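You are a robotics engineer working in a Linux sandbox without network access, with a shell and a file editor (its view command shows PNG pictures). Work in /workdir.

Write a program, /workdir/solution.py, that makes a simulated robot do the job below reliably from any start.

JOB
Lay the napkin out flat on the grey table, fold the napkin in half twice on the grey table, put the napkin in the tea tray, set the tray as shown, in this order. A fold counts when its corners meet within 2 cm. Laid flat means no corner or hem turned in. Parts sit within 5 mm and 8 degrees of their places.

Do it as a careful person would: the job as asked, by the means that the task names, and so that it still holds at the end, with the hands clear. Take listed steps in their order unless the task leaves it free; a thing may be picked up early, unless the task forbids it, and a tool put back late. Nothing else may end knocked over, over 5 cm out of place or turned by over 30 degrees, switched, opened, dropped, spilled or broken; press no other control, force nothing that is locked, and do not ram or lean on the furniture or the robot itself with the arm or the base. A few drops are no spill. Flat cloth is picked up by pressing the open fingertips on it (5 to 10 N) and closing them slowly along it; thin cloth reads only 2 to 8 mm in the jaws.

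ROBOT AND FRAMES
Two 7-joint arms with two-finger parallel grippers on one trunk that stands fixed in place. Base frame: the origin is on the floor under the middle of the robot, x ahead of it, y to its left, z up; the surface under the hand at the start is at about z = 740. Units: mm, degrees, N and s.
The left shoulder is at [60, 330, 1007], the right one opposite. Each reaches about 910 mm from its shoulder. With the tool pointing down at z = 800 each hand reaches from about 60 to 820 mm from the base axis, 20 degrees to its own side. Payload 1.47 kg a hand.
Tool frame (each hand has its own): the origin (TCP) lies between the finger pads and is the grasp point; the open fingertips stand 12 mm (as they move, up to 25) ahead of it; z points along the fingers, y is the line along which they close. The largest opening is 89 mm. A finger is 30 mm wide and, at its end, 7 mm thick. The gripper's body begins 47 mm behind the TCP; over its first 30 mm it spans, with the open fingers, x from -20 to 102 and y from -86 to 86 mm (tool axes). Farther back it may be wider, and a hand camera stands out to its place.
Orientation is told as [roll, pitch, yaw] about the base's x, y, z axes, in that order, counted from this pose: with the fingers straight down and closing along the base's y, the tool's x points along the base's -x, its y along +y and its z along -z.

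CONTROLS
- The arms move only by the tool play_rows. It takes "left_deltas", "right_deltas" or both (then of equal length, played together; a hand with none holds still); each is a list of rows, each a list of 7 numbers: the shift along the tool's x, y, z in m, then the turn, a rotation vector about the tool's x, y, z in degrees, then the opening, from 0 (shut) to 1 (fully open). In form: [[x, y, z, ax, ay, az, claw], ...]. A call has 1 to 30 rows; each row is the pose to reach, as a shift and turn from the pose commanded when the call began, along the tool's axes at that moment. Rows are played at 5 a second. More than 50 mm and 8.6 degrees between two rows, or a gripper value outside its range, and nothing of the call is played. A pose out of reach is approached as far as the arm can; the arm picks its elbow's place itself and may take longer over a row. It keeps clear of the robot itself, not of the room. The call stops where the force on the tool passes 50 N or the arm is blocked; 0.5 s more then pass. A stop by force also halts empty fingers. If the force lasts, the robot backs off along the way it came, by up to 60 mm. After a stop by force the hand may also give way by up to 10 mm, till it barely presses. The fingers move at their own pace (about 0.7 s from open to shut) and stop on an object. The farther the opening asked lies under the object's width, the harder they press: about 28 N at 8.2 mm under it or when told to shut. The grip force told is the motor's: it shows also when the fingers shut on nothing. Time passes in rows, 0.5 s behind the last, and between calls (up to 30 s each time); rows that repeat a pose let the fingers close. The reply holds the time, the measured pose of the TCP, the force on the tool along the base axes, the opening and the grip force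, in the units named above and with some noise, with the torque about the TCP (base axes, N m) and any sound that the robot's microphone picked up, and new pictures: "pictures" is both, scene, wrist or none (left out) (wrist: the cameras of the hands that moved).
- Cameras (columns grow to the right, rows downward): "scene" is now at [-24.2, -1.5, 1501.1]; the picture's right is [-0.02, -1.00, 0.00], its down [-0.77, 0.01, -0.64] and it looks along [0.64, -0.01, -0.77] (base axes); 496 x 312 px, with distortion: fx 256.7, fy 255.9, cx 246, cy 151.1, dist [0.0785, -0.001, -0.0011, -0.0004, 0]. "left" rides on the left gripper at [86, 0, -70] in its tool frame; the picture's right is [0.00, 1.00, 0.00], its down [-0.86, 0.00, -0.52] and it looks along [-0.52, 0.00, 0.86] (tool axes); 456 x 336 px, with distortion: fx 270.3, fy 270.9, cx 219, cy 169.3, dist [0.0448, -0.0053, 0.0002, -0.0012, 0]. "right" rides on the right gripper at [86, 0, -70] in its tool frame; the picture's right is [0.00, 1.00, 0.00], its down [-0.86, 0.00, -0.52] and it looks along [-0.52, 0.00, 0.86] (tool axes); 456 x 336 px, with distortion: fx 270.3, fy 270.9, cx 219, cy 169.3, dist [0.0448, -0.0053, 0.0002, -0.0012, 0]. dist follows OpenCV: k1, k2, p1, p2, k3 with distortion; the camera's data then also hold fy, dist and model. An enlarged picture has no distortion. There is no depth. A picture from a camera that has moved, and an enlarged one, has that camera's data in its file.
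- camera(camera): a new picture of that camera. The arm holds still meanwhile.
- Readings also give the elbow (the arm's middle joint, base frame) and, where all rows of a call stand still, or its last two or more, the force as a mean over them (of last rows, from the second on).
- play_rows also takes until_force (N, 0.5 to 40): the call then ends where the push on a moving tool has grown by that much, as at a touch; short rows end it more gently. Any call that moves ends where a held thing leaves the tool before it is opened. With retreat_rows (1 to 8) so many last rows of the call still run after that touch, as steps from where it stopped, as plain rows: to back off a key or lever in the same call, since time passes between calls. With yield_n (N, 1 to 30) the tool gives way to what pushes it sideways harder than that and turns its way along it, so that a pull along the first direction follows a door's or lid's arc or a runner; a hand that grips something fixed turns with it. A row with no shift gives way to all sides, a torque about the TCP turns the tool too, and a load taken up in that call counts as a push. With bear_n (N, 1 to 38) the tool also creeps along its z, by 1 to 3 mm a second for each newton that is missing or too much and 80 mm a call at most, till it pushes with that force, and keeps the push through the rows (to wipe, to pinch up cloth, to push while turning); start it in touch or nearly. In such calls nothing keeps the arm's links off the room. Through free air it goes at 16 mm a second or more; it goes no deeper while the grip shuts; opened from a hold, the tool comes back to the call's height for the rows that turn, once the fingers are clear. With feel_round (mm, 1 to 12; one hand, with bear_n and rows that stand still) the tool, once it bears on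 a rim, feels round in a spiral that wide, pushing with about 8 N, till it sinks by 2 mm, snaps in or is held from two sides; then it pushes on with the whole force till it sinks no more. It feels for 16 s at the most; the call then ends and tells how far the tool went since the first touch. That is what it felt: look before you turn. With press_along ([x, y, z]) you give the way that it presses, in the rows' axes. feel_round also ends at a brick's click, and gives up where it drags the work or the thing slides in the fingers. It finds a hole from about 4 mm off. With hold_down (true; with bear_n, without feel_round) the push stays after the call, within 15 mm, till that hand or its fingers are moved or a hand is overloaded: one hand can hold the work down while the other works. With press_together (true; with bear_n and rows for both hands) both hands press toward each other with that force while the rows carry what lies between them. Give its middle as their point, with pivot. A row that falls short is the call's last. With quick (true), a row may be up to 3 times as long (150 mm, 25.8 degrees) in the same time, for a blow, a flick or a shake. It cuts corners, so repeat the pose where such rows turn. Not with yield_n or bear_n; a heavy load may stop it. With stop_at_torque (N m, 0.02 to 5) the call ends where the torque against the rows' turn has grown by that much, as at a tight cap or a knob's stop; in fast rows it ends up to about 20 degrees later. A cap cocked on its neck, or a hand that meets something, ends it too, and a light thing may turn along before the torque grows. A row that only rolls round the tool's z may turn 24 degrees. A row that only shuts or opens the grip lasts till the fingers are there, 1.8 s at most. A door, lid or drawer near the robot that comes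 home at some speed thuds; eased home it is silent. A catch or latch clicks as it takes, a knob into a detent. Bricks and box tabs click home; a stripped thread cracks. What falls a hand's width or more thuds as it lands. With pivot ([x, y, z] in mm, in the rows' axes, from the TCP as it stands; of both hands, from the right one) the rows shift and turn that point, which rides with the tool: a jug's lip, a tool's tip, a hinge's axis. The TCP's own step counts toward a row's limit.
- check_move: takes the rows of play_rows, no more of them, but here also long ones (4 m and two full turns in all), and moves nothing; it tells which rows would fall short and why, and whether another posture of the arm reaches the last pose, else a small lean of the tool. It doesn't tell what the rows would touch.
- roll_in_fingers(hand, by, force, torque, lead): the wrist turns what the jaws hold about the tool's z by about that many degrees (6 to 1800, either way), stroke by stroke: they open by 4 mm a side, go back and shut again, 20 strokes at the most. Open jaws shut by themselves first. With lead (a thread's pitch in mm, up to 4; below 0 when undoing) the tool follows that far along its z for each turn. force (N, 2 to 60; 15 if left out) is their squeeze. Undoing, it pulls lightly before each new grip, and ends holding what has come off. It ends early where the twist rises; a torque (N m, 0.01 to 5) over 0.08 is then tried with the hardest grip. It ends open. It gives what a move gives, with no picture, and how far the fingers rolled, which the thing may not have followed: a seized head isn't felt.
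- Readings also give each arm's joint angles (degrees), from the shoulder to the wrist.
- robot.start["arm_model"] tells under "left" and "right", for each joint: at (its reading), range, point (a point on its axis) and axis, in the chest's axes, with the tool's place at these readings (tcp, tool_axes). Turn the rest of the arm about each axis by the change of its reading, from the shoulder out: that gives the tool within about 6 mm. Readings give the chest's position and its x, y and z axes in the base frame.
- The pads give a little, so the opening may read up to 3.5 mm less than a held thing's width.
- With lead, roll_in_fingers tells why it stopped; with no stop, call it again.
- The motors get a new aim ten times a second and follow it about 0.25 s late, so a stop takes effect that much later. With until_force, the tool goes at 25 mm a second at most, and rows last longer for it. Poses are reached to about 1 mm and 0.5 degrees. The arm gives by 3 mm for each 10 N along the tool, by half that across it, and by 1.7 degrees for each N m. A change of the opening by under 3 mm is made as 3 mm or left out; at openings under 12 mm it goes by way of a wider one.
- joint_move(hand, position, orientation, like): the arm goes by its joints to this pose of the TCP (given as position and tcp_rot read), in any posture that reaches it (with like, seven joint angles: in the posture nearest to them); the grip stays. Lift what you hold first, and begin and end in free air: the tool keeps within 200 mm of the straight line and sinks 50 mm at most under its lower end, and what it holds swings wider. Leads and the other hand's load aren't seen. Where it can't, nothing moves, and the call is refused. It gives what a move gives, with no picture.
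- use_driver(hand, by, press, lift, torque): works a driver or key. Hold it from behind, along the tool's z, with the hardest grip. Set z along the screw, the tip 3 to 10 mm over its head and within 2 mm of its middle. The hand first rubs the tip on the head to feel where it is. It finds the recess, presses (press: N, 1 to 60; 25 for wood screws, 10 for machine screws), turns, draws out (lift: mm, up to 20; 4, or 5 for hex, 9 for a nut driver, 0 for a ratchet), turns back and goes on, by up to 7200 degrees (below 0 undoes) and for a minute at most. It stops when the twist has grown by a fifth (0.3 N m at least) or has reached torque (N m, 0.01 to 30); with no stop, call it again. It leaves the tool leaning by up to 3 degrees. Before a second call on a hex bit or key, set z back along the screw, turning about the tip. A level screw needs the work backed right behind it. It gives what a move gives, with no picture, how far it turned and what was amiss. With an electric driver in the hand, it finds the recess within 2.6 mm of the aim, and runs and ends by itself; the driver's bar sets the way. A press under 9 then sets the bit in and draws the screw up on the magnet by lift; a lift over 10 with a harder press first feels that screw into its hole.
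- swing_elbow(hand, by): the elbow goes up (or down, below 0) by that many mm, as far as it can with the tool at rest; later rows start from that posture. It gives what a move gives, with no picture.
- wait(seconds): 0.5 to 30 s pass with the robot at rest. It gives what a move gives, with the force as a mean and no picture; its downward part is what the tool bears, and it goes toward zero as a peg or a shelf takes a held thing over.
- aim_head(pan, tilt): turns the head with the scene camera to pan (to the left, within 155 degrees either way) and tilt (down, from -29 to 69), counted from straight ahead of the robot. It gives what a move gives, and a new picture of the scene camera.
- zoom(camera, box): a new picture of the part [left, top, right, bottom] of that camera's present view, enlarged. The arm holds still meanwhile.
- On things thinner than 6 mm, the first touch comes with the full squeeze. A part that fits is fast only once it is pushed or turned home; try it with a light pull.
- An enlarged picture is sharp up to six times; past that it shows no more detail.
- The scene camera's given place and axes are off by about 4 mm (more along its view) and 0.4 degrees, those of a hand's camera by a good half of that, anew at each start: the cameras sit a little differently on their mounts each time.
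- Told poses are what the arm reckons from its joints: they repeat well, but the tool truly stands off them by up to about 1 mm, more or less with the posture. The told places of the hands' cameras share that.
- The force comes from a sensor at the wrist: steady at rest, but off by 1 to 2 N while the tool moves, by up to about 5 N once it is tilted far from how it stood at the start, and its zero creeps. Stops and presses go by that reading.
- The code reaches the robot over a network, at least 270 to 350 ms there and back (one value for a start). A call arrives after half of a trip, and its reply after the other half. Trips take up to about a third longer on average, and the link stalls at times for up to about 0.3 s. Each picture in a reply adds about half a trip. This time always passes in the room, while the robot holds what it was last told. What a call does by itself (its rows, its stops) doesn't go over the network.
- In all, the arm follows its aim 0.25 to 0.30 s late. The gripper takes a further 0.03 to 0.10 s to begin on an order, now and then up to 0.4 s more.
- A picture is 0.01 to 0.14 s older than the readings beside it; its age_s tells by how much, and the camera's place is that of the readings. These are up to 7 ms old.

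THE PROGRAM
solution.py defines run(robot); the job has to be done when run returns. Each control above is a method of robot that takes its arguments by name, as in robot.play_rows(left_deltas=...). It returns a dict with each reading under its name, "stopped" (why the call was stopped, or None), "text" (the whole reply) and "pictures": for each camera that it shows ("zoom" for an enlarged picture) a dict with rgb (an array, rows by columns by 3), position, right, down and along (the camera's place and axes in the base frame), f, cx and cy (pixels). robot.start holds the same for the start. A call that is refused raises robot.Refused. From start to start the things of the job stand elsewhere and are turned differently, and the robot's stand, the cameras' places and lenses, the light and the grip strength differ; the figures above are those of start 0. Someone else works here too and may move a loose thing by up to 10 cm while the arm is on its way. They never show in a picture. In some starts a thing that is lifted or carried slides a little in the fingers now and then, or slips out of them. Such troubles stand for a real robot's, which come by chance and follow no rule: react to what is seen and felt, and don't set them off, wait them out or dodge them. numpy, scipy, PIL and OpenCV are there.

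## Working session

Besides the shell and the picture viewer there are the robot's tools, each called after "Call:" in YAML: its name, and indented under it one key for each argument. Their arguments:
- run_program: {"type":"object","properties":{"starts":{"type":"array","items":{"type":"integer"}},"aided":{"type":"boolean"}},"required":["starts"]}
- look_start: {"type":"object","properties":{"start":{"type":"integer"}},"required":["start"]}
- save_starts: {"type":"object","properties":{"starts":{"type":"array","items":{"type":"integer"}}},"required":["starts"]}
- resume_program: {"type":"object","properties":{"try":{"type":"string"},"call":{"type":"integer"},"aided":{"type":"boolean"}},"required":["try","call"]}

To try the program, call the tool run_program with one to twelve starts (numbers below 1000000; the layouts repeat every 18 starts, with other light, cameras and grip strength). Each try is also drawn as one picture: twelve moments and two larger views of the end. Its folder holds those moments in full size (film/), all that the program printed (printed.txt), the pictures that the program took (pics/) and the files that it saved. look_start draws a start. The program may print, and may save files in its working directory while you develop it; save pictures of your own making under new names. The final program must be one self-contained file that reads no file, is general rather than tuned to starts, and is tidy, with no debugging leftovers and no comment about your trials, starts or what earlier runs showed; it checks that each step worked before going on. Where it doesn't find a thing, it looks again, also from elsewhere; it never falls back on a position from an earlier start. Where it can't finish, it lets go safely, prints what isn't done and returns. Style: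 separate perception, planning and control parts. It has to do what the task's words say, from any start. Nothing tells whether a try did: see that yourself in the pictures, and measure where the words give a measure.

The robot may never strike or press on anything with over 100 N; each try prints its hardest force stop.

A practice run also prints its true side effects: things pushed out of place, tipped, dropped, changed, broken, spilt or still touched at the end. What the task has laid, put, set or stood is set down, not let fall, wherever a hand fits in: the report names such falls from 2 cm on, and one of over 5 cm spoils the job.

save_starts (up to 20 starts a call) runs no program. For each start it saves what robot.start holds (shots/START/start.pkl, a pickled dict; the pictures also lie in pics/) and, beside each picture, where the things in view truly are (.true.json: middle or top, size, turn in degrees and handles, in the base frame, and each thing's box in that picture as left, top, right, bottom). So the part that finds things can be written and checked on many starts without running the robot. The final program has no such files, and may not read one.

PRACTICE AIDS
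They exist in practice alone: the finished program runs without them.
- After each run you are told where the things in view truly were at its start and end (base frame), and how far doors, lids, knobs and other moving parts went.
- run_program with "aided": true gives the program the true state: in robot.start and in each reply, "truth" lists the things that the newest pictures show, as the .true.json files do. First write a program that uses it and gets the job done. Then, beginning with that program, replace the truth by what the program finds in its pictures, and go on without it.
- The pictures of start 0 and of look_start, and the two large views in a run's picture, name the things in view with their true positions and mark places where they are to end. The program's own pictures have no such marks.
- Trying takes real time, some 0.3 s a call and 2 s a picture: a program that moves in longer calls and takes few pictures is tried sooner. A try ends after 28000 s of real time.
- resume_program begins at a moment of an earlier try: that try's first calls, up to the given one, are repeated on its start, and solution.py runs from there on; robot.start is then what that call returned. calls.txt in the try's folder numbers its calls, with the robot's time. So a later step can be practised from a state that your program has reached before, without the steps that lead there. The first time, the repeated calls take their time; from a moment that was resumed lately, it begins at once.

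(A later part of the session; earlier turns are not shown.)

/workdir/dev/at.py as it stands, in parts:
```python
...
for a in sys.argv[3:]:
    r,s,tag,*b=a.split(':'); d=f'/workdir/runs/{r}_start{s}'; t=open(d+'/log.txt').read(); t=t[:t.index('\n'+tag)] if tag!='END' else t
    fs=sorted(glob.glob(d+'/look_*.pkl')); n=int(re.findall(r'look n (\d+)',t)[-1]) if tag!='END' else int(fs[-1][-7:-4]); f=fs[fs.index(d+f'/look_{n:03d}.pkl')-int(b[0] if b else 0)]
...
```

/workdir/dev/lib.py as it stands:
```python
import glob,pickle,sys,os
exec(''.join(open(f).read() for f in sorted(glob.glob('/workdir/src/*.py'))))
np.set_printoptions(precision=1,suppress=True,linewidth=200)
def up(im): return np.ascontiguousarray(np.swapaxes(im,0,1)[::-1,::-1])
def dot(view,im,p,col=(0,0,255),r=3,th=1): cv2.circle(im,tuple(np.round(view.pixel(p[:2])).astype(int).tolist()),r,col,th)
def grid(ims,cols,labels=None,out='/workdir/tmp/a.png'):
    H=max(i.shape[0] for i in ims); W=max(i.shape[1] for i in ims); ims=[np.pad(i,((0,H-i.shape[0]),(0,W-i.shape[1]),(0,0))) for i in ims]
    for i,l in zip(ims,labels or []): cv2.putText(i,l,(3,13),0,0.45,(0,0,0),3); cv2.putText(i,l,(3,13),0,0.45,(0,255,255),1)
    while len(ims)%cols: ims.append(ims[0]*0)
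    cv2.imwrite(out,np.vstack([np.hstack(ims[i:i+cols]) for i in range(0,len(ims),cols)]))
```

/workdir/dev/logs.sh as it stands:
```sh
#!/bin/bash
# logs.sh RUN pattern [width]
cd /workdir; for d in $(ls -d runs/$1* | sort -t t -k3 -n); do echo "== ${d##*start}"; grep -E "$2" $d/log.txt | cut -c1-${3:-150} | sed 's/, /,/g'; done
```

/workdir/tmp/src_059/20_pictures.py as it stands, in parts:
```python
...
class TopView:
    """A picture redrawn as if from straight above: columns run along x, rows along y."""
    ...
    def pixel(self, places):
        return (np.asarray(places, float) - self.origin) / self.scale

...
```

Call:
run_program:
  starts: [216,217,218,219,220,221,222,223,224,225,226,227]
  aided: true

```text
start 216: the program ran to its end; ended at 1028 s after 432 calls; force stops 0; side effects: none; picture: runs/063_start216/film.png
truly, at the start (base frame, mm): napkin middle [649.0, 396.0, 759.0], its own corners [[604.0, 395.0, 742.0], [635.0, 484.0, 752.0], [712.0, 349.0, 785.0], [630.0, 299.0, 741.0]], 28% lying open; grey table top [750.0, -35.0, 740.0], turned 90.0 degrees; tea tray top [669.0, -277.0, 745.0], turned -94.0 degrees; tea tray middle [672.0, -228.0, 749.0], turned -94.0 degrees; red saucer middle [492.0, -37.0, 756.0], turned -118.0 degrees; green tea beaker middle [492.0, -218.0, 774.0], turned -90.0 degrees; red saucer middle [492.0, -146.0, 756.0], turned -90.0 degrees; green tea beaker middle [492.0, -286.0, 774.0], turned -90.0 degrees; copper tea caddy middle [492.0, -354.0, 779.0], turned -90.0 degrees; cup board middle [492.0, -210.0, 744.0], turned -90.0 degrees
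truly, at the end (base frame, mm): napkin middle [621.0, 237.0, 744.0], its own corners [[552.0, 336.0, 741.0], [764.0, 330.0, 743.0], [725.0, 64.0, 741.0], [530.0, 131.0, 741.0]], 66% lying open; grey table top [750.0, -35.0, 740.0], turned 90.0 degrees; tea tray top [669.0, -277.0, 745.0], turned -94.0 degrees; tea tray middle [672.0, -228.0, 749.0], turned -94.0 degrees; red saucer middle [492.0, -37.0, 756.0], turned -118.0 degrees; green tea beaker middle [492.0, -218.0, 774.0], turned -90.0 degrees; red saucer middle [492.0, -146.0, 756.0], turned -90.0 degrees; green tea beaker middle [492.0, -286.0, 774.0], turned -90.0 degrees; copper tea caddy middle [492.0, -354.0, 779.0], turned -90.0 degrees; cup board middle [492.0, -210.0, 744.0], turned -90.0 degrees
truly, parts that move: green mailer left front ear turns from 90 (shut) to 0 (open) degrees: -0 at the start, -0 to -0 on the way, -0 at the end
Trying again: injected after fold_once.
Trying again: the napkin does not come flat.
EXC

start 217: the program ran to its end; ended at 1049 s after 453 calls; force stops 0; side effects: none; picture: runs/063_start217/film.png
truly, at the start (base frame, mm): napkin middle [562.0, 254.0, 758.0], its own corners [[488.0, 256.0, 741.0], [553.0, 337.0, 747.0], [694.0, 296.0, 741.0], [535.0, 155.0, 741.0]], 33% lying open; grey table top [700.0, -185.0, 740.0], turned 90.0 degrees; tea tray top [642.0, -423.0, 745.0], turned -92.0 degrees; tea tray middle [644.0, -373.0, 749.0], turned -92.0 degrees; red saucer middle [444.0, -207.0, 756.0], turned -89.0 degrees; green tea beaker middle [446.0, -354.0, 774.0], turned -89.0 degrees; red saucer middle [445.0, -282.0, 756.0], turned -89.0 degrees; green tea beaker middle [447.0, -422.0, 774.0], turned -89.0 degrees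; copper tea caddy middle [456.0, -545.0, 774.0], turned 178.0 degrees; cup board middle [446.0, -346.0, 744.0], turned -89.0 degrees
truly, at the end (base frame, mm): napkin middle [500.0, 86.0, 742.0], its own corners [[642.0, 218.0, 741.0], [606.0, -30.0, 741.0], [356.0, -48.0, 741.0], [360.0, 241.0, 745.0]], 89% lying open; grey table top [700.0, -185.0, 740.0], turned 90.0 degrees; tea tray top [642.0, -423.0, 745.0], turned -92.0 degrees; tea tray middle [644.0, -373.0, 749.0], turned -92.0 degrees; red saucer middle [444.0, -207.0, 756.0], turned -89.0 degrees; green tea beaker middle [446.0, -354.0, 774.0], turned -89.0 degrees; red saucer middle [445.0, -282.0, 756.0], turned -89.0 degrees; green tea beaker middle [447.0, -422.0, 774.0], turned -89.0 degrees; copper tea caddy middle [456.0, -545.0, 774.0], turned 178.0 degrees; cup board middle [446.0, -346.0, 744.0], turned -89.0 degrees
Trying again: injected after fold_again.
Trying again: the napkin does not come flat.
EXC

start 218: the program ran to its end; ended at 769 s after 318 calls; force stops 0; side effects: none; picture: runs/063_start218/film.png
truly, at the start (base frame, mm): napkin middle [491.0, 306.0, 759.0], its own corners [[437.0, 329.0, 741.0], [508.0, 400.0, 746.0], [609.0, 294.0, 745.0], [447.0, 232.0, 743.0]], 34% lying open; grey table top [650.0, -185.0, 740.0], turned 90.0 degrees; tea tray top [599.0, -429.0, 745.0], turned -93.0 degrees; tea tray middle [602.0, -379.0, 749.0], turned -93.0 degrees; red saucer middle [407.0, -182.0, 755.0], turned -28.0 degrees; green tea beaker middle [392.0, -368.0, 774.0], turned -90.0 degrees; red saucer middle [392.0, -296.0, 756.0], turned -90.0 degrees; green tea beaker middle [401.0, -592.0, 765.0], turned -126.0 degrees; copper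 tea caddy middle [392.0, -504.0, 779.0], turned -90.0 degrees; cup board middle [392.0, -360.0, 744.0], turned -90.0 degrees
truly, at the end (base frame, mm): napkin middle [503.0, 99.0, 745.0], its own corners [[314.0, 182.0, 745.0], [587.0, 169.0, 741.0], [640.0, -62.0, 742.0], [564.0, 185.0, 754.0]], 43% lying open; grey table top [650.0, -185.0, 740.0], turned 90.0 degrees; tea tray top [599.0, -429.0, 745.0], turned -93.0 degrees; tea tray middle [602.0, -379.0, 749.0], turned -93.0 degrees; red saucer middle [407.0, -182.0, 755.0], turned -28.0 degrees; green tea beaker middle [392.0, -368.0, 774.0], turned -90.0 degrees; red saucer middle [392.0, -296.0, 756.0], turned -90.0 degrees; green tea beaker middle [401.0, -592.0, 765.0], turned -126.0 degrees; copper tea caddy middle [392.0, -504.0, 779.0], turned -90.0 degrees; cup board middle [392.0, -360.0, 744.0], turned -90.0 degrees
Trying again: injected after settle.
Trying again: the hands would meet.
EXC

start 219: the program ran to its end; ended at 450 s after 189 calls; force stops 0; side effects: none; picture: runs/063_start219/film.png
truly, at the start (base frame, mm): napkin middle [423.0, 373.0, 759.0], its own corners [[384.0, 388.0, 741.0], [456.0, 447.0, 746.0], [547.0, 358.0, 755.0], [359.0, 281.0, 741.0]], 33% lying open; grey table top [600.0, -85.0, 740.0], turned 90.0 degrees; tea tray top [528.0, -315.0, 745.0], turned -90.0 degrees; tea tray middle [528.0, -265.0, 749.0], turned -90.0 degrees; red saucer middle [530.0, -32.0, 747.0], turned -64.0 degrees; green tea beaker middle [342.0, -268.0, 774.0], turned -90.0 degrees; red saucer middle [342.0, -196.0, 756.0], turned -90.0 degrees; green tea beaker middle [360.0, -370.0, 774.0], turned 72.0 degrees; copper tea caddy middle [386.0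, -475.0, 770.0], turned 126.0 degrees; cup board middle [342.0, -260.0, 744.0], turned -90.0 degrees; tea tray leaflet middle [793.0, 39.0, 873.0], turned -94.0 degrees
truly, at the end (base frame, mm): napkin middle [520.0, -301.0, 747.0], its own corners [[590.0, -377.0, 746.0], [592.0, -369.0, 746.0], [586.0, -373.0, 748.0], [584.0, -378.0, 747.0]], 27% lying open; grey table top [600.0, -85.0, 740.0], turned 90.0 degrees; tea tray top [528.0, -315.0, 745.0], turned -90.0 degrees; tea tray middle [528.0, -265.0, 749.0], turned -90.0 degrees; red saucer middle [530.0, -32.0, 747.0], turned -64.0 degrees; green tea beaker middle [342.0, -268.0, 774.0], turned -90.0 degrees; red saucer middle [342.0, -196.0, 756.0], turned -90.0 degrees; green tea beaker middle [360.0, -370.0, 774.0], turned 72.0 degrees; copper tea caddy middle [386.0, -475.0, 770.0], turned 126.0 degrees; cup board middle [342.0, -260.0, 744.0], turned -90.0 degrees
Trying again: injected after lift_pack.
done 3

start 220: the program ran to its end; ended at 297 s after 123 calls; force stops 0; side effects: tt cloth is still touched; picture: runs/063_start220/film.png
truly, at the start (base frame, mm): napkin middle [588.0, 355.0, 759.0], its own corners [[508.0, 356.0, 741.0], [582.0, 435.0, 751.0], [721.0, 398.0, 741.0], [540.0, 274.0, 742.0]], 32% lying open; grey table top [700.0, -85.0, 740.0], turned 90.0 degrees; tea tray top [625.0, -358.0, 745.0], turned -88.0 degrees; tea tray middle [624.0, -308.0, 749.0], turned -88.0 degrees; red saucer middle [458.0, -86.0, 756.0], turned -73.0 degrees; green tea beaker middle [442.0, -268.0, 774.0], turned -90.0 degrees; red saucer middle [442.0, -196.0, 756.0], turned -90.0 degrees; green tea beaker middle [442.0, -336.0, 774.0], turned -90.0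 degrees; copper tea caddy middle [442.0, -404.0, 779.0], turned -90.0 degrees; cup board middle [442.0, -260.0, 744.0], turned -90.0 degrees
truly, at the end (base frame, mm): napkin middle [624.0, -355.0, 901.0], its own corners [[690.0, -342.0, 829.0], [677.0, -329.0, 832.0], [693.0, -346.0, 835.0], [690.0, -345.0, 830.0]], 7% lying open; grey table top [700.0, -85.0, 740.0], turned 90.0 degrees; tea tray top [625.0, -358.0, 745.0], turned -88.0 degrees; tea tray middle [624.0, -308.0, 749.0], turned -88.0 degrees; red saucer middle [458.0, -86.0, 756.0], turned -73.0 degrees; green tea beaker middle [442.0, -268.0, 774.0], turned -90.0 degrees; red saucer middle [442.0, -196.0, 756.0], turned -90.0 degrees; green tea beaker middle [442.0, -336.0, 774.0], turned -90.0 degrees; copper tea caddy middle [442.0, -404.0, 779.0], turned -90.0 degrees; cup board middle [442.0, -260.0, 744.0], turned -90.0 degrees
EXC

start 221: the program ran to its end; ended at 951 s after 398 calls; force stops 0; side effects: none; picture: runs/063_start221/film.png
truly, at the start (base frame, mm): napkin middle [630.0, 164.0, 759.0], its own corners [[588.0, 214.0, 750.0], [688.0, 228.0, 746.0], [744.0, 111.0, 741.0], [573.0, 102.0, 743.0]], 33% lying open; grey table top [750.0, -235.0, 740.0], turned 90.0 degrees; tea tray top [684.0, -475.0, 745.0], turned -91.0 degrees; tea tray middle [685.0, -425.0, 749.0], turned -91.0 degrees; red saucer middle [502.0, -143.0, 747.0], turned -31.0 degrees; green tea beaker middle [492.0, -418.0, 774.0], turned -90.0 degrees; red saucer middle [492.0, -346.0, 756.0], turned -90.0 degrees; green tea beaker middle [503.0, -503.0, 774.0], turned -147.0 degrees; copper tea caddy middle [510.0, -636.0, 770.0], turned 136.0 degrees; cup board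 middle [492.0, -410.0, 744.0], turned -90.0 degrees
truly, at the end (base frame, mm): napkin middle [685.0, -463.0, 748.0], its own corners [[759.0, -531.0, 749.0], [758.0, -528.0, 746.0], [759.0, -527.0, 750.0], [756.0, -530.0, 749.0]], 26% lying open; grey table top [750.0, -235.0, 740.0], turned 90.0 degrees; tea tray top [684.0, -475.0, 745.0], turned -91.0 degrees; tea tray middle [685.0, -425.0, 749.0], turned -91.0 degrees; red saucer middle [502.0, -143.0, 747.0], turned -31.0 degrees; green tea beaker middle [492.0, -418.0, 774.0], turned -90.0 degrees; red saucer middle [492.0, -346.0, 756.0], turned -90.0 degrees; green tea beaker middle [503.0, -503.0, 774.0], turned -147.0 degrees; copper tea caddy middle [510.0, -636.0, 770.0], turned 136.0 degrees; cup board middle [492.0, -410.0, 744.0], turned -90.0 degrees; tea tray leaflet middle [953.0, -158.0, 873.0], turned -84.0 degrees
Trying again: injected after fold_again.
done 1

start 222: the program ran to its end; ended at 1045 s after 441 calls; force stops 0; side effects: none; picture: runs/063_start222/film.png
truly, at the start (base frame, mm): napkin middle [536.0, 261.0, 757.0], its own corners [[479.0, 323.0, 750.0], [558.0, 343.0, 752.0], [664.0, 244.0, 741.0], [463.0, 182.0, 741.0]], 34% lying open; grey table top [650.0, -185.0, 740.0], turned 90.0 degrees; tea tray top [582.0, -462.0, 745.0], turned -85.0 degrees; tea tray middle [578.0, -412.0, 749.0], turned -85.0 degrees; red saucer middle [392.0, -220.0, 756.0], turned -90.0 degrees; green tea beaker middle [392.0, -368.0, 774.0], turned -90.0 degrees; red saucer middle [392.0, -296.0, 756.0], turned -90.0 degrees; green tea beaker middle [392.0, -436.0, 774.0], turned -90.0 degrees; copper tea caddy middle [395.0, -589.0, 770.0], turned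 39.0 degrees; cup board middle [392.0, -360.0, 744.0], turned -90.0 degrees
truly, at the end (base frame, mm): napkin middle [577.0, 61.0, 743.0], its own corners [[534.0, -36.0, 741.0], [503.0, -70.0, 741.0], [517.0, 218.0, 741.0], [483.0, 185.0, 741.0]], 48% lying open; grey table top [650.0, -185.0, 740.0], turned 90.0 degrees; tea tray top [582.0, -462.0, 745.0], turned -85.0 degrees; tea tray middle [578.0, -412.0, 749.0], turned -85.0 degrees; red saucer middle [392.0, -220.0, 756.0], turned -90.0 degrees; green tea beaker middle [392.0, -368.0, 774.0], turned -90.0 degrees; red saucer middle [392.0, -296.0, 756.0], turned -90.0 degrees; green tea beaker middle [392.0, -436.0, 774.0], turned -90.0 degrees; copper tea caddy middle [395.0, -589.0, 770.0], turned 39.0 degrees; cup board middle [392.0, -360.0, 744.0], turned -90.0 degrees
Trying again: injected after settle.
Trying again: the napkin does not come flat.
EXC

start 223: the program ran to its end; ended at 1132 s after 501 calls; force stops 0; side effects: none; picture: runs/063_start223/film.png
truly, at the start (base frame, mm): napkin middle [511.0, 256.0, 761.0], its own corners [[458.0, 283.0, 741.0], [547.0, 336.0, 746.0], [605.0, 231.0, 767.0], [463.0, 174.0, 742.0]], 33% lying open; grey table top [650.0, -235.0, 740.0], turned 90.0 degrees; tea tray top [607.0, -469.0, 745.0], turned -90.0 degrees; tea tray middle [607.0, -419.0, 749.0], turned -90.0 degrees; red saucer middle [392.0, -270.0, 756.0], turned -90.0 degrees; green tea beaker middle [415.0, -419.0, 774.0], turned -20.0 degrees; red saucer middle [392.0, -346.0, 756.0], turned -90.0 degrees; green tea beaker middle [417.0, -639.0, 765.0], turned -41.0 degrees; copper tea caddy middle [469.0, -495.0, 771.0], turned 71.0 degrees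; cup board middle [392.0, -410.0, 744.0], turned -90.0 degrees
truly, at the end (base frame, mm): napkin middle [540.0, 57.0, 742.0], its own corners [[706.0, 145.0, 742.0], [598.0, -41.0, 741.0], [364.0, -26.0, 741.0], [447.0, 242.0, 741.0]], 87% lying open; grey table top [650.0, -235.0, 740.0], turned 90.0 degrees; tea tray top [607.0, -469.0, 745.0], turned -90.0 degrees; tea tray middle [607.0, -419.0, 749.0], turned -90.0 degrees; red saucer middle [392.0, -270.0, 756.0], turned -90.0 degrees; green tea beaker middle [415.0, -419.0, 774.0], turned -20.0 degrees; red saucer middle [392.0, -346.0, 756.0], turned -90.0 degrees; green tea beaker middle [417.0, -639.0, 765.0], turned -41.0 degrees; copper tea caddy middle [469.0, -495.0, 771.0], turned 71.0 degrees; cup board middle [392.0, -410.0, 744.0], turned -90.0 degrees
Trying again: injected after fold_again.
Trying again: the napkin does not come flat.
EXC

start 224: the program ran to its end; ended at 1267 s after 529 calls; force stops 0; side effects: none; picture: runs/063_start224/film.png
truly, at the start (base frame, mm): napkin middle [606.0, 389.0, 758.0], its own corners [[557.0, 414.0, 741.0], [623.0, 482.0, 755.0], [736.0, 383.0, 741.0], [553.0, 331.0, 741.0]], 33% lying open; grey table top [800.0, -85.0, 740.0], turned 90.0 degrees; tea tray top [740.0, -330.0, 745.0], turned -95.0 degrees; tea tray middle [744.0, -280.0, 749.0], turned -95.0 degrees; red saucer middle [606.0, -27.0, 747.0], turned 66.0 degrees; green tea beaker middle [542.0, -281.0, 774.0], turned -89.0 degrees; red saucer middle [542.0, -209.0, 756.0], turned -89.0 degrees; green tea beaker middle [543.0, -349.0, 774.0], turned -89.0 degrees; copper tea caddy middle [557.0, -503.0, 762.0], turned -177.0 degrees; cup board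 middle [542.0, -273.0, 744.0], turned -89.0 degrees
truly, at the end (base frame, mm): napkin middle [682.0, 217.0, 742.0], its own corners [[829.0, 328.0, 748.0], [618.0, 387.0, 741.0], [609.0, 100.0, 742.0], [793.0, 45.0, 741.0]], 75% lying open; grey table top [800.0, -85.0, 740.0], turned 90.0 degrees; tea tray top [740.0, -330.0, 745.0], turned -95.0 degrees; tea tray middle [744.0, -280.0, 749.0], turned -95.0 degrees; red saucer middle [607.0, -27.0, 747.0], turned 65.0 degrees; green tea beaker middle [542.0, -281.0, 774.0], turned -89.0 degrees; red saucer middle [542.0, -209.0, 756.0], turned -89.0 degrees; green tea beaker middle [543.0, -349.0, 774.0], turned -89.0 degrees; copper tea caddy middle [557.0, -503.0, 762.0], turned -177.0 degrees; cup board middle [542.0, -273.0, 744.0], turned -89.0 degrees
truly, parts that move: green mailer left front ear turns from 90 (shut) to 0 (open) degrees: -0 at the start, -0 to -0 on the way, -0 at the end
Trying again: injected after settle.
Trying again: the napkin does not come flat.
EXC

start 225: the program ran to its end; ended at 618 s after 260 calls; force stops 2, the hardest at 65 N; side effects: none; picture: runs/063_start225/film.png
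truly, at the start (base frame, mm): napkin middle [492.0, 276.0, 756.0], its own corners [[419.0, 277.0, 741.0], [498.0, 358.0, 748.0], [640.0, 265.0, 741.0], [499.0, 182.0, 743.0]], 33% lying open; grey table top [600.0, -185.0, 740.0], turned 90.0 degrees; tea tray top [536.0, -421.0, 745.0], turned -93.0 degrees; tea tray middle [538.0, -371.0, 749.0], turned -93.0 degrees; red saucer middle [341.0, -187.0, 756.0], turned -21.0 degrees; green tea beaker middle [342.0, -368.0, 774.0], turned -90.0 degrees; red saucer middle [342.0, -296.0, 756.0], turned -90.0 degrees; green tea beaker middle [342.0, -436.0, 774.0], turned -90.0 degrees; copper tea caddy middle [391.0, -586.0, 770.0], turned 116.0 degrees; cup board middle [342.0, -360.0, 744.0], turned -90.0 degrees; tea tray leaflet middle [795.0, -124.0, 873.0], turned -89.0 degrees
truly, at the end (base frame, mm): napkin middle [427.0, 193.0, 753.0], its own corners [[421.0, 281.0, 741.0], [528.0, 173.0, 741.0], [398.0, 54.0, 741.0], [367.0, 160.0, 742.0]], 34% lying open; grey table top [600.0, -185.0, 740.0], turned 90.0 degrees; tea tray top [536.0, -421.0, 745.0], turned -93.0 degrees; tea tray middle [538.0, -371.0, 749.0], turned -93.0 degrees; red saucer middle [341.0, -187.0, 756.0], turned -21.0 degrees; green tea beaker middle [342.0, -368.0, 774.0], turned -90.0 degrees; red saucer middle [342.0, -296.0, 756.0], turned -90.0 degrees; green tea beaker middle [342.0, -436.0, 774.0], turned -90.0 degrees; copper tea caddy middle [391.0, -586.0, 770.0], turned 116.0 degrees; cup board middle [342.0, -360.0, 744.0], turned -90.0 degrees
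Trying again: injected after fold_once.
Trying again: a move was stopped: stopped in row 12 (right hand): the force on the tool passed its limit at 50 N (the readings are from after the stop); the commanded pose is now the measured one.
EXC

start 226: the program ran to its end; ended at 462 s after 201 calls; force stops 0; side effects: tt cloth is still touched; picture: runs/063_start226/film.png
truly, at the start (base frame, mm): napkin middle [531.0, 195.0, 758.0], its own corners [[509.0, 224.0, 741.0], [587.0, 261.0, 759.0], [638.0, 106.0, 741.0], [457.0, 156.0, 742.0]], 34% lying open; grey table top [650.0, -235.0, 740.0], turned 90.0 degrees; tea tray top [604.0, -490.0, 745.0], turned -90.0 degrees; tea tray middle [604.0, -440.0, 749.0], turned -90.0 degrees; red saucer middle [407.0, -214.0, 752.0], turned 100.0 degrees; green tea beaker middle [392.0, -418.0, 774.0], turned -90.0 degrees; red saucer middle [392.0, -346.0, 756.0], turned -90.0 degrees; green tea beaker middle [415.0, -486.0, 774.0], turned -94.0 degrees; copper tea caddy middle [430.0, -632.0, 770.0], turned -152.0 degrees; cup board middle [392.0, -410.0, 744.0], turned -90.0 degrees; tea tray leaflet middle [849.0, -96.0, 873.0], turned -90.0 degrees
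truly, at the end (base frame, mm): napkin middle [601.0, -487.0, 904.0], its own corners [[666.0, -466.0, 833.0], [652.0, -455.0, 838.0], [677.0, -492.0, 841.0], [669.0, -493.0, 839.0]], 6% lying open; grey table top [650.0, -235.0, 740.0], turned 90.0 degrees; tea tray top [604.0, -490.0, 745.0], turned -90.0 degrees; tea tray middle [604.0, -440.0, 749.0], turned -90.0 degrees; red saucer middle [407.0, -214.0, 752.0], turned 100.0 degrees; green tea beaker middle [392.0, -418.0, 774.0], turned -90.0 degrees; red saucer middle [392.0, -346.0, 756.0], turned -90.0 degrees; green tea beaker middle [415.0, -486.0, 774.0], turned -94.0 degrees; copper tea caddy middle [430.0, -632.0, 770.0], turned -152.0 degrees; cup board middle [392.0, -410.0, 744.0], turned -90.0 degrees
EXC

start 227: the program ran to its end; ended at 472 s after 196 calls; force stops 1, the hardest at 65 N; side effects: none; picture: runs/063_start227/film.png
truly, at the start (base frame, mm): napkin middle [587.0, 320.0, 757.0], its own corners [[526.0, 352.0, 740.0], [611.0, 405.0, 748.0], [722.0, 299.0, 741.0], [541.0, 239.0, 743.0]], 35% lying open; grey table top [700.0, -135.0, 740.0], turned 90.0 degrees; tea tray top [645.0, -408.0, 745.0], turned -95.0 degrees; tea tray middle [649.0, -358.0, 749.0], turned -95.0 degrees; red saucer middle [524.0, -80.0, 747.0], turned 177.0 degrees; green tea beaker middle [442.0, -318.0, 774.0], turned -90.0 degrees; red saucer middle [442.0, -246.0, 756.0], turned -90.0 degrees; green tea beaker middle [442.0, -386.0, 774.0], turned -90.0 degrees; copper tea caddy middle [442.0, -454.0, 779.0], turned -90.0 degrees; cup board middle [442.0, -310.0, 744.0], turned -90.0 degrees
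truly, at the end (base frame, mm): napkin middle [503.0, 199.0, 752.0], its own corners [[537.0, 55.0, 741.0], [440.0, 177.0, 741.0], [485.0, 246.0, 751.0], [532.0, 171.0, 741.0]], 31% lying open; grey table top [700.0, -135.0, 740.0], turned 90.0 degrees; tea tray top [645.0, -408.0, 745.0], turned -95.0 degrees; tea tray middle [649.0, -358.0, 749.0], turned -95.0 degrees; red saucer middle [658.0, -88.0, 747.0], turned 94.0 degrees; green tea beaker middle [442.0, -318.0, 774.0], turned -90.0 degrees; red saucer middle [442.0, -246.0, 756.0], turned -90.0 degrees; green tea beaker middle [442.0, -386.0, 774.0], turned -90.0 degrees; copper tea caddy middle [442.0, -454.0, 779.0], turned -90.0 degrees; cup board middle [442.0, -310.0, 744.0], turned -90.0 degrees
Trying again: injected after pinch_middle.
Trying again: the hands would meet.
EXC
```

```bash
cd /workdir && bash dev/logs.sh 063 "^(PRINT|STOPPED|fingers|shake_out|recover|GAPS|Failed|Slipped|NOTE|.*Error|solution)" 125 | sed 's/ t [0-9.]* / /' | cut -c1-125
```

```text
== 216
fingers n 101 [[462,344,3],[711,343,1],[710,48,1],[458,48,1]] 0.84 780.0 w 2.0 2.0
recover n 121 [[467,312,5],[469,312,1],[470,16,1],[469,14,2]] 0.53 746.0 w 88.8 88.8
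fingers n 127 [[466,296,3],[471,309,1],[471,18,1],[466,29,1]] 0.46 779.0 w 2.0 88.8
recover n 140 [[602,161,1],[644,36,2],[547,58,1],[504,146,1]] 0.37 787.0 w 88.8 88.4
shake_out n 140 [[602,161,1],[644,36,2],[547,58,1],[504,146,1]] 0.37 787.0 w 88.8 88.4
recover n 287 [[701,255,1],[735,54,3],[470,144,1],[545,358,1]] 0.73 759.0 w 88.4 88.4
recover n 432 [[552,336,1],[764,330,3],[725,64,1],[530,131,1]] 0.66 760.0 w 88.8 88.8
== 217
fingers n 80 [[347,177,0],[599,204,1],[635,-88,1],[384,-116,8]] 0.87 780.0 w 2.1 2.1
recover n 115 [[386,134,3],[388,138,5],[386,139,1],[384,140,2]] 0.26 752.0 w 88.4 88.8
fingers n 121 [[401,140,4],[403,145,5],[389,139,2],[387,139,5]] 0.23 782.0 w 3.1 88.8
recover n 134 [[462,87,1],[494,126,1],[577,17,2],[485,28,1]] 0.23 791.0 w 88.8 88.4
shake_out n 134 [[462,87,1],[494,126,1],[577,17,2],[485,28,1]] 0.23 791.0 w 88.8 88.4
recover n 269 [[688,-51,1],[500,46,1],[448,245,1],[714,223,5]] 0.73 759.0 w 88.8 88.4
recover n 453 [[642,218,1],[606,-30,1],[356,-48,1],[360,241,5]] 0.89 752.0 w 88.4 88.8
== 218
fingers n 59 [[311,229,5],[561,235,1],[576,-59,1],[327,-66,1]] 0.86 781.0 w 2.0 2.0
recover n 134 [[672,-485,10],[669,-478,6],[677,-479,13],[671,-482,12]] 0.27 761.0 w 88.9 88.4
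fingers n 140 [[677,-486,9],[674,-480,6],[661,-478,10],[671,-482,21]] 0.25 784.0 w 88.9 2.0
recover n 153 [[447,147,1],[463,118,4],[565,11,2],[551,86,9]] 0.35 784.0 w 88.9 88.4
shake_out n 153 [[447,147,1],[463,118,4],[565,11,2],[551,86,9]] 0.35 784.0 w 88.9 88.4
recover n 183 [[476,-54,1],[422,-45,25],[322,43,1],[375,-76,19]] 0.39 772.0 w 88.9 88.9
recover n 318 [[314,182,5],[587,169,1],[640,-62,2],[564,185,14]] 0.43 758.0 w 88.4 88.9
== 219
fingers n 104 [[310,350,1],[563,352,1],[560,56,1],[311,54,6]] 0.85 780.0 w 2.1 2.1
recover n 158 [[432,78,4],[428,80,5],[428,91,1],[433,85,2]] 0.27 754.0 w 88.7 88.7
== 220
fingers n 75 [[384,265,2],[638,268,1],[640,-26,1],[386,-32,1]] 0.87 780.0 w 1.9 1.9
== 221
fingers n 58 [[440,215,13],[691,209,1],[685,-84,1],[434,-77,1]] 0.87 779.0 w 2.0 2.0
recover n 93 [[442,88,1],[441,94,8],[440,90,1],[440,93,2]] 0.25 753.0 w 88.8 88.8
fingers n 99 [[455,93,3],[456,100,5],[441,90,1],[440,93,2]] 0.24 781.0 w 2.8 88.8
recover n 112 [[521,100,3],[536,123,1],[629,42,1],[608,32,3]] 0.24 786.0 w 88.4 88.8
shake_out n 112 [[521,100,3],[536,123,1],[629,42,1],[608,32,3]] 0.24 786.0 w 88.4 88.8
STOPPED 209 stopped in row 2 (left hand): the held thing left the tool; the commanded pose is now the measured one
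fingers n 283 [[498,276,7],[737,274,14],[751,-10,1],[501,-16,1]] 0.85 777.0 w 2.4 2.0
STOPPED 288 stopped in row 1 (right hand): the held thing left the tool; the commanded pose is now the measured one
fingers n 289 [[483,274,7],[750,272,14],[754,-12,1],[483,-12,1]] 0.95 754.0 w 64.4 64.0
fingers n 343 [[449,264,9],[692,272,15],[709,-17,1],[460,-29,1]] 0.86 778.0 w 2.0 2.0
== 222
fingers n 84 [[358,249,8],[610,248,1],[609,-47,1],[359,-46,1]] 0.85 779.0 w 2.0 2.0
recover n 159 [[653,-519,7],[652,-511,6],[658,-514,9],[653,-519,8]] 0.27 759.0 w 88.5 88.8
fingers n 165 [[653,-518,11],[652,-511,6],[624,-524,8],[627,-524,7]] 0.24 799.0 w 88.5 2.8
recover n 178 [[508,128,4],[477,155,1],[566,-14,1],[560,-10,1]] 0.28 787.0 w 88.8 88.8
shake_out n 178 [[508,128,4],[477,155,1],[566,-14,1],[560,-10,1]] 0.28 787.0 w 88.8 88.8
recover n 310 [[527,-42,1],[504,-65,1],[531,211,1],[491,187,1]] 0.46 766.0 w 88.8 88.8
recover n 441 [[534,-36,1],[503,-70,1],[517,218,1],[483,185,1]] 0.48 761.0 w 88.8 88.8
== 223
fingers n 103 [[362,247,1],[613,247,1],[610,-45,1],[360,-49,1]] 0.85 779.0 w 2.0 2.0
recover n 138 [[340,84,3],[342,84,4],[340,90,1],[340,85,2]] 0.26 755.0 w 88.8 88.8
fingers n 144 [[340,83,3],[354,95,5],[341,90,1],[341,85,2]] 0.24 780.0 w 2.0 88.8
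recover n 157 [[427,-9,2],[428,116,1],[478,17,1],[524,-39,3]] 0.33 803.0 w 88.8 88.4
shake_out n 157 [[427,-9,2],[428,116,1],[478,17,1],[524,-39,3]] 0.33 803.0 w 88.8 88.4
STOPPED 178 stopped in row 2 (left hand): the held thing left the tool; the commanded pose is now the measured one
recover n 313 [[359,15,1],[422,194,1],[670,216,1],[596,-44,1]] 0.8 764.0 w 88.4 88.8
recover n 501 [[706,145,2],[598,-41,1],[364,-26,1],[447,242,1]] 0.87 752.0 w 88.8 88.8
== 224
fingers n 158 [[488,332,1],[742,327,1],[736,32,1],[487,39,10]] 0.87 778.0 w 2.1 2.3
recover n 231 [[815,-391,6],[819,-379,6],[821,-380,12],[816,-388,6]] 0.27 763.0 w 88.8 88.4
fingers n 237 [[818,-391,6],[822,-380,6],[792,-387,12],[804,-392,9]] 0.26 787.0 w 88.8 2.1
recover n 250 [[626,216,1],[594,238,10],[695,132,5],[677,157,1]] 0.28 798.0 w 88.8 88.8
shake_out n 250 [[626,216,1],[594,238,10],[695,132,5],[677,157,1]] 0.28 798.0 w 88.8 88.8
recover n 386 [[794,62,8],[824,278,14],[555,340,3],[524,140,1]] 0.74 759.0 w 88.8 88.8
recover n 529 [[829,328,8],[618,387,1],[609,100,2],[793,45,1]] 0.75 758.0 w 88.8 88.4
== 225
fingers n 81 [[307,245,1],[558,242,1],[560,-52,1],[314,-49,1]] 0.85 781.0 w 2.1 2.1
recover n 101 [[315,219,2],[317,214,1],[318,-81,2],[321,-76,2]] 0.52 744.0 w 88.3 88.3
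fingers n 107 [[319,206,2],[321,202,1],[322,-62,1],[323,-58,2]] 0.41 782.0 w 2.5 88.3
recover n 120 [[454,78,1],[446,59,1],[348,42,1],[349,58,1]] 0.22 782.0 w 88.7 88.7
shake_out n 120 [[454,78,1],[446,59,1],[348,42,1],[349,58,1]] 0.22 782.0 w 88.7 88.7
STOPPED 159 stopped in row 12 (right hand): the force on the tool passed its limit at 50 N (the readings are from after the s
recover n 170 [[574,212,1],[597,156,1],[583,0,1],[568,16,1]] 0.29 768.0 w 88.7 88.7
STOPPED 249 stopped in row 3 (right hand): the force on the tool passed its limit at 65 N (the readings are from after the st
recover n 260 [[421,281,1],[528,173,1],[398,54,1],[367,160,2]] 0.34 785.0 w 88.7 88.7
== 226
fingers n 153 [[354,248,2],[609,245,1],[611,-51,1],[362,-47,1]] 0.87 778.0 w 2.0 2.0
== 227
fingers n 97 [[409,301,3],[661,301,1],[657,7,1],[406,6,1]] 0.85 780.0 w 2.0 2.0
recover n 112 [[578,111,3],[551,82,1],[530,53,1],[470,52,1]] 0.31 782.0 w 88.8 88.8
recover n 141 [[510,157,1],[507,124,1],[507,51,1],[449,32,1]] 0.37 776.0 w 88.8 88.8
STOPPED 183 stopped in row 2 (right hand): the held thing left the tool; the commanded pose is now the measured one
STOPPED 185 stopped in row 5 (right hand): the force on the tool passed its limit at 65 N (the readings are from after the st
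recover n 196 [[537,55,1],[440,177,1],[485,246,11],[532,171,1]] 0.31 789.0 w 88.8 88.8
```

```bash
cd /workdir && tail -8 runs/063_start220/log.txt | cut -c1-200; for s in 218 227 225; do tail -2 runs/063_start$s/log.txt | cut -c1-200; done; cat dev/looks.py
```

```text
           ~~~~~~~~~^^^^^^^^^^^^^^^^^^^^^^^^^^
  File "solution.py", line 906, in move
    return self.play(rows, **options)
           ~~~~~~~~~^^^^^^^^^^^^^^^^^
  File "solution.py", line 915, in play
    raise Failed("the hands would meet")
<run_path>.Failed: the hands would meet

<run_path>.Failed: the napkin does not come flat

<run_path>.Failed: a move was stopped: stopped in row 5 (right hand): the force on the tool passed its limit at 65 N (the readings are from after the stop); the commanded pose is now the measured one

<run_path>.Failed: a move was stopped: stopped in row 3 (right hand): the force on the tool passed its limit at 65 N (the readings are from after the stop); the commanded pose is now the measured one

exec(open('/workdir/dev/lib.py').read())
# looks.py RUN index(es) cols size
run=sys.argv[1]; idx=eval(sys.argv[2]); cols=int(sys.argv[3]); sc=float(sys.argv[4]) if len(sys.argv)>4 else 1.5
ims=[];L=[]
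for d in sorted([d for r in run.split(',') for d in glob.glob(f'/workdir/runs/{r}*')],key=lambda d:int(d.split('start')[-1])):
    fs=sorted(glob.glob(d+'/look_*.pkl'))
    for i in (range(len(fs)) if idx is None else idx):
        if not -len(fs)<=i<len(fs): continue
        D=pickle.load(open(fs[i],'rb')); p=D['pic']; v=TopView(p,np.array(p["position"])+[30,0,0],230,sc); im=v.rgb[:,:,::-1].copy()
        im=up(im)
        for t in D['truth'] or []:
            if t['name']=='napkin':
                for k,q in enumerate(t['own_corners']):
                    u=(len(im)-1-v.pixel(q[:2])[::-1]).round().astype(int).tolist(); cv2.circle(im,u,3,(0,0,255),1); cv2.putText(im,f'{k}:{int(q[2]-740)}',(u[0]+5,u[1]),0,0.35,(255,0,0),1)
        ims.append(im); L.append(d.split('start')[-1]+' '+fs[i][-7:-4])
grid(ims,cols,L)
```

```bash
cd /workdir && grep -B4 -A2 "STOPPED.*limit" runs/063_start225/log.txt runs/063_start227/log.txt -h | cut -c1-140; sed -n '156,160p;246,250p' runs/063_start225/calls.txt; cat > tmp/t_l.py <<'E'
exec(open('/workdir/dev/lib.py').read())
ims=[];L=[]
for a in sys.argv[2:]:
    r,s,lo,hi=a.split(':'); d=glob.glob(f'/workdir/runs/{r}_start{s}')[0]
    for f in sorted(glob.glob(d+'/look_*.pkl')):
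        if not int(lo)<=int(f[-7:-4])<=int(hi): continue
        D=pickle.load(open(f,'rb')); p=D['pic']; v=TopView(p,np.array(p["position"])+[40,0,0],230,2.0); im=up(v.rgb[:,:,::-1].copy())
        for t in D['truth'] or []:
            if t['name']=='napkin':
                for k,q in enumerate(t['own_corners']):
                    u=(len(im)-1-v.pixel(q[:2])[::-1]).round().astype(int).tolist(); cv2.circle(im,u,3,(0,0,255),1); cv2.putText(im,f'{k}',(u[0]+5,u[1]),0,0.35,(255,0,0),1)
        ims.append(im); L.append(s+' '+f[-7:-4])
grid(ims,int(sys.argv[1]),L)
E
python3 tmp/t_l.py 8 063:217:134:270 063:225:120:260
```

```text
look n 151 t 355.1 [[387, 374, 1], [374, 335, 1], [268, 220, 1], [265, 241, 1]] 0.28 769.0 w 88.7 88.7
sheet [337.5 353.9] [ 83.3 286.3] -42.9 28.2 19.1 True 2
look n 157 t 373.1 [[585, 121, 1], [607, 75, 1], [569, -82, 1], [561, -62, 1]] 0.28 769.0 w 88.3 88.7
sheet [569.9  66.9] [ 97.1 289.1] -5.4 26.4 15.5 True 0
STOPPED 159 stopped in row 12 (right hand): the force on the tool passed its limit at 50 N (the readings are from after the stop); the comma
look n 170 t 401.1 [[574, 212, 1], [597, 156, 1], [583, 0, 1], [568, 16, 1]] 0.29 768.0 w 88.7 88.7
sheet [549.5 151.5] [108.4 283.8] -7.7 29.8 17.2 True 2
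--
look n 239 t 569.7 [[368, 387, 1], [395, 262, 1], [351, 96, 1], [337, 114, 1]] 0.34 759.0 w 88.7 88.7
sheet [338.1 256. ] [ 97.3 297.8] -11.0 13.7 8.2 True 2
look n 245 t 586.2 [[472, 197, 1], [565, 101, 1], [594, -76, 1], [574, -65, 1]] 0.33 758.0 w 88.7 88.7
sheet [518.2  65.9] [ 94.  295.7] 17.6 16.7 7.9 True 2
STOPPED 249 stopped in row 3 (right hand): the force on the tool passed its limit at 65 N (the readings are from after the stop); the comman
look n 260 t 617.0 [[421, 281, 1], [528, 173, 1], [398, 54, 1], [367, 160, 2]] 0.34 785.0 w 88.7 88.7
sheet [415.  190.1] [147.2 271.6] 31.3 89.8 69.9 True 1
--
sheet [464.4 322.5] [143.9 284.9] 13.0 63.2 42.0 True 0
look n 180 t 436.3 [[584, -33, 1], [566, 17, 1], [562, 199, 0], [604, 171, 1]] 0.43 768.0 w 88.8 88.8
sheet [585.2 105.2] [168.1 284.4] 12.0 55.6 38.8 True 2
STOPPED 183 stopped in row 2 (right hand): the held thing left the tool; the commanded pose is now the measured one
STOPPED 185 stopped in row 5 (right hand): the force on the tool passed its limit at 65 N (the readings are from after the stop); the comman
look n 196 t 471.7 [[537, 55, 1], [440, 177, 1], [485, 246, 11], [532, 171, 1]] 0.31 789.0 w 88.8 88.8
sheet [503.  190.7] [172.2 243.2] 36.3 59.0 58.5 True 1
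156 373.1 s play_rows
157 373.4 s camera
158 377.9 s play_rows
159 381.0 s play_rows
160 383.4 s play_rows
246 591.7 s play_rows
247 594.9 s play_rows
248 596.3 s play_rows
249 597.7 s play_rows
250 600.0 s play_rows
```

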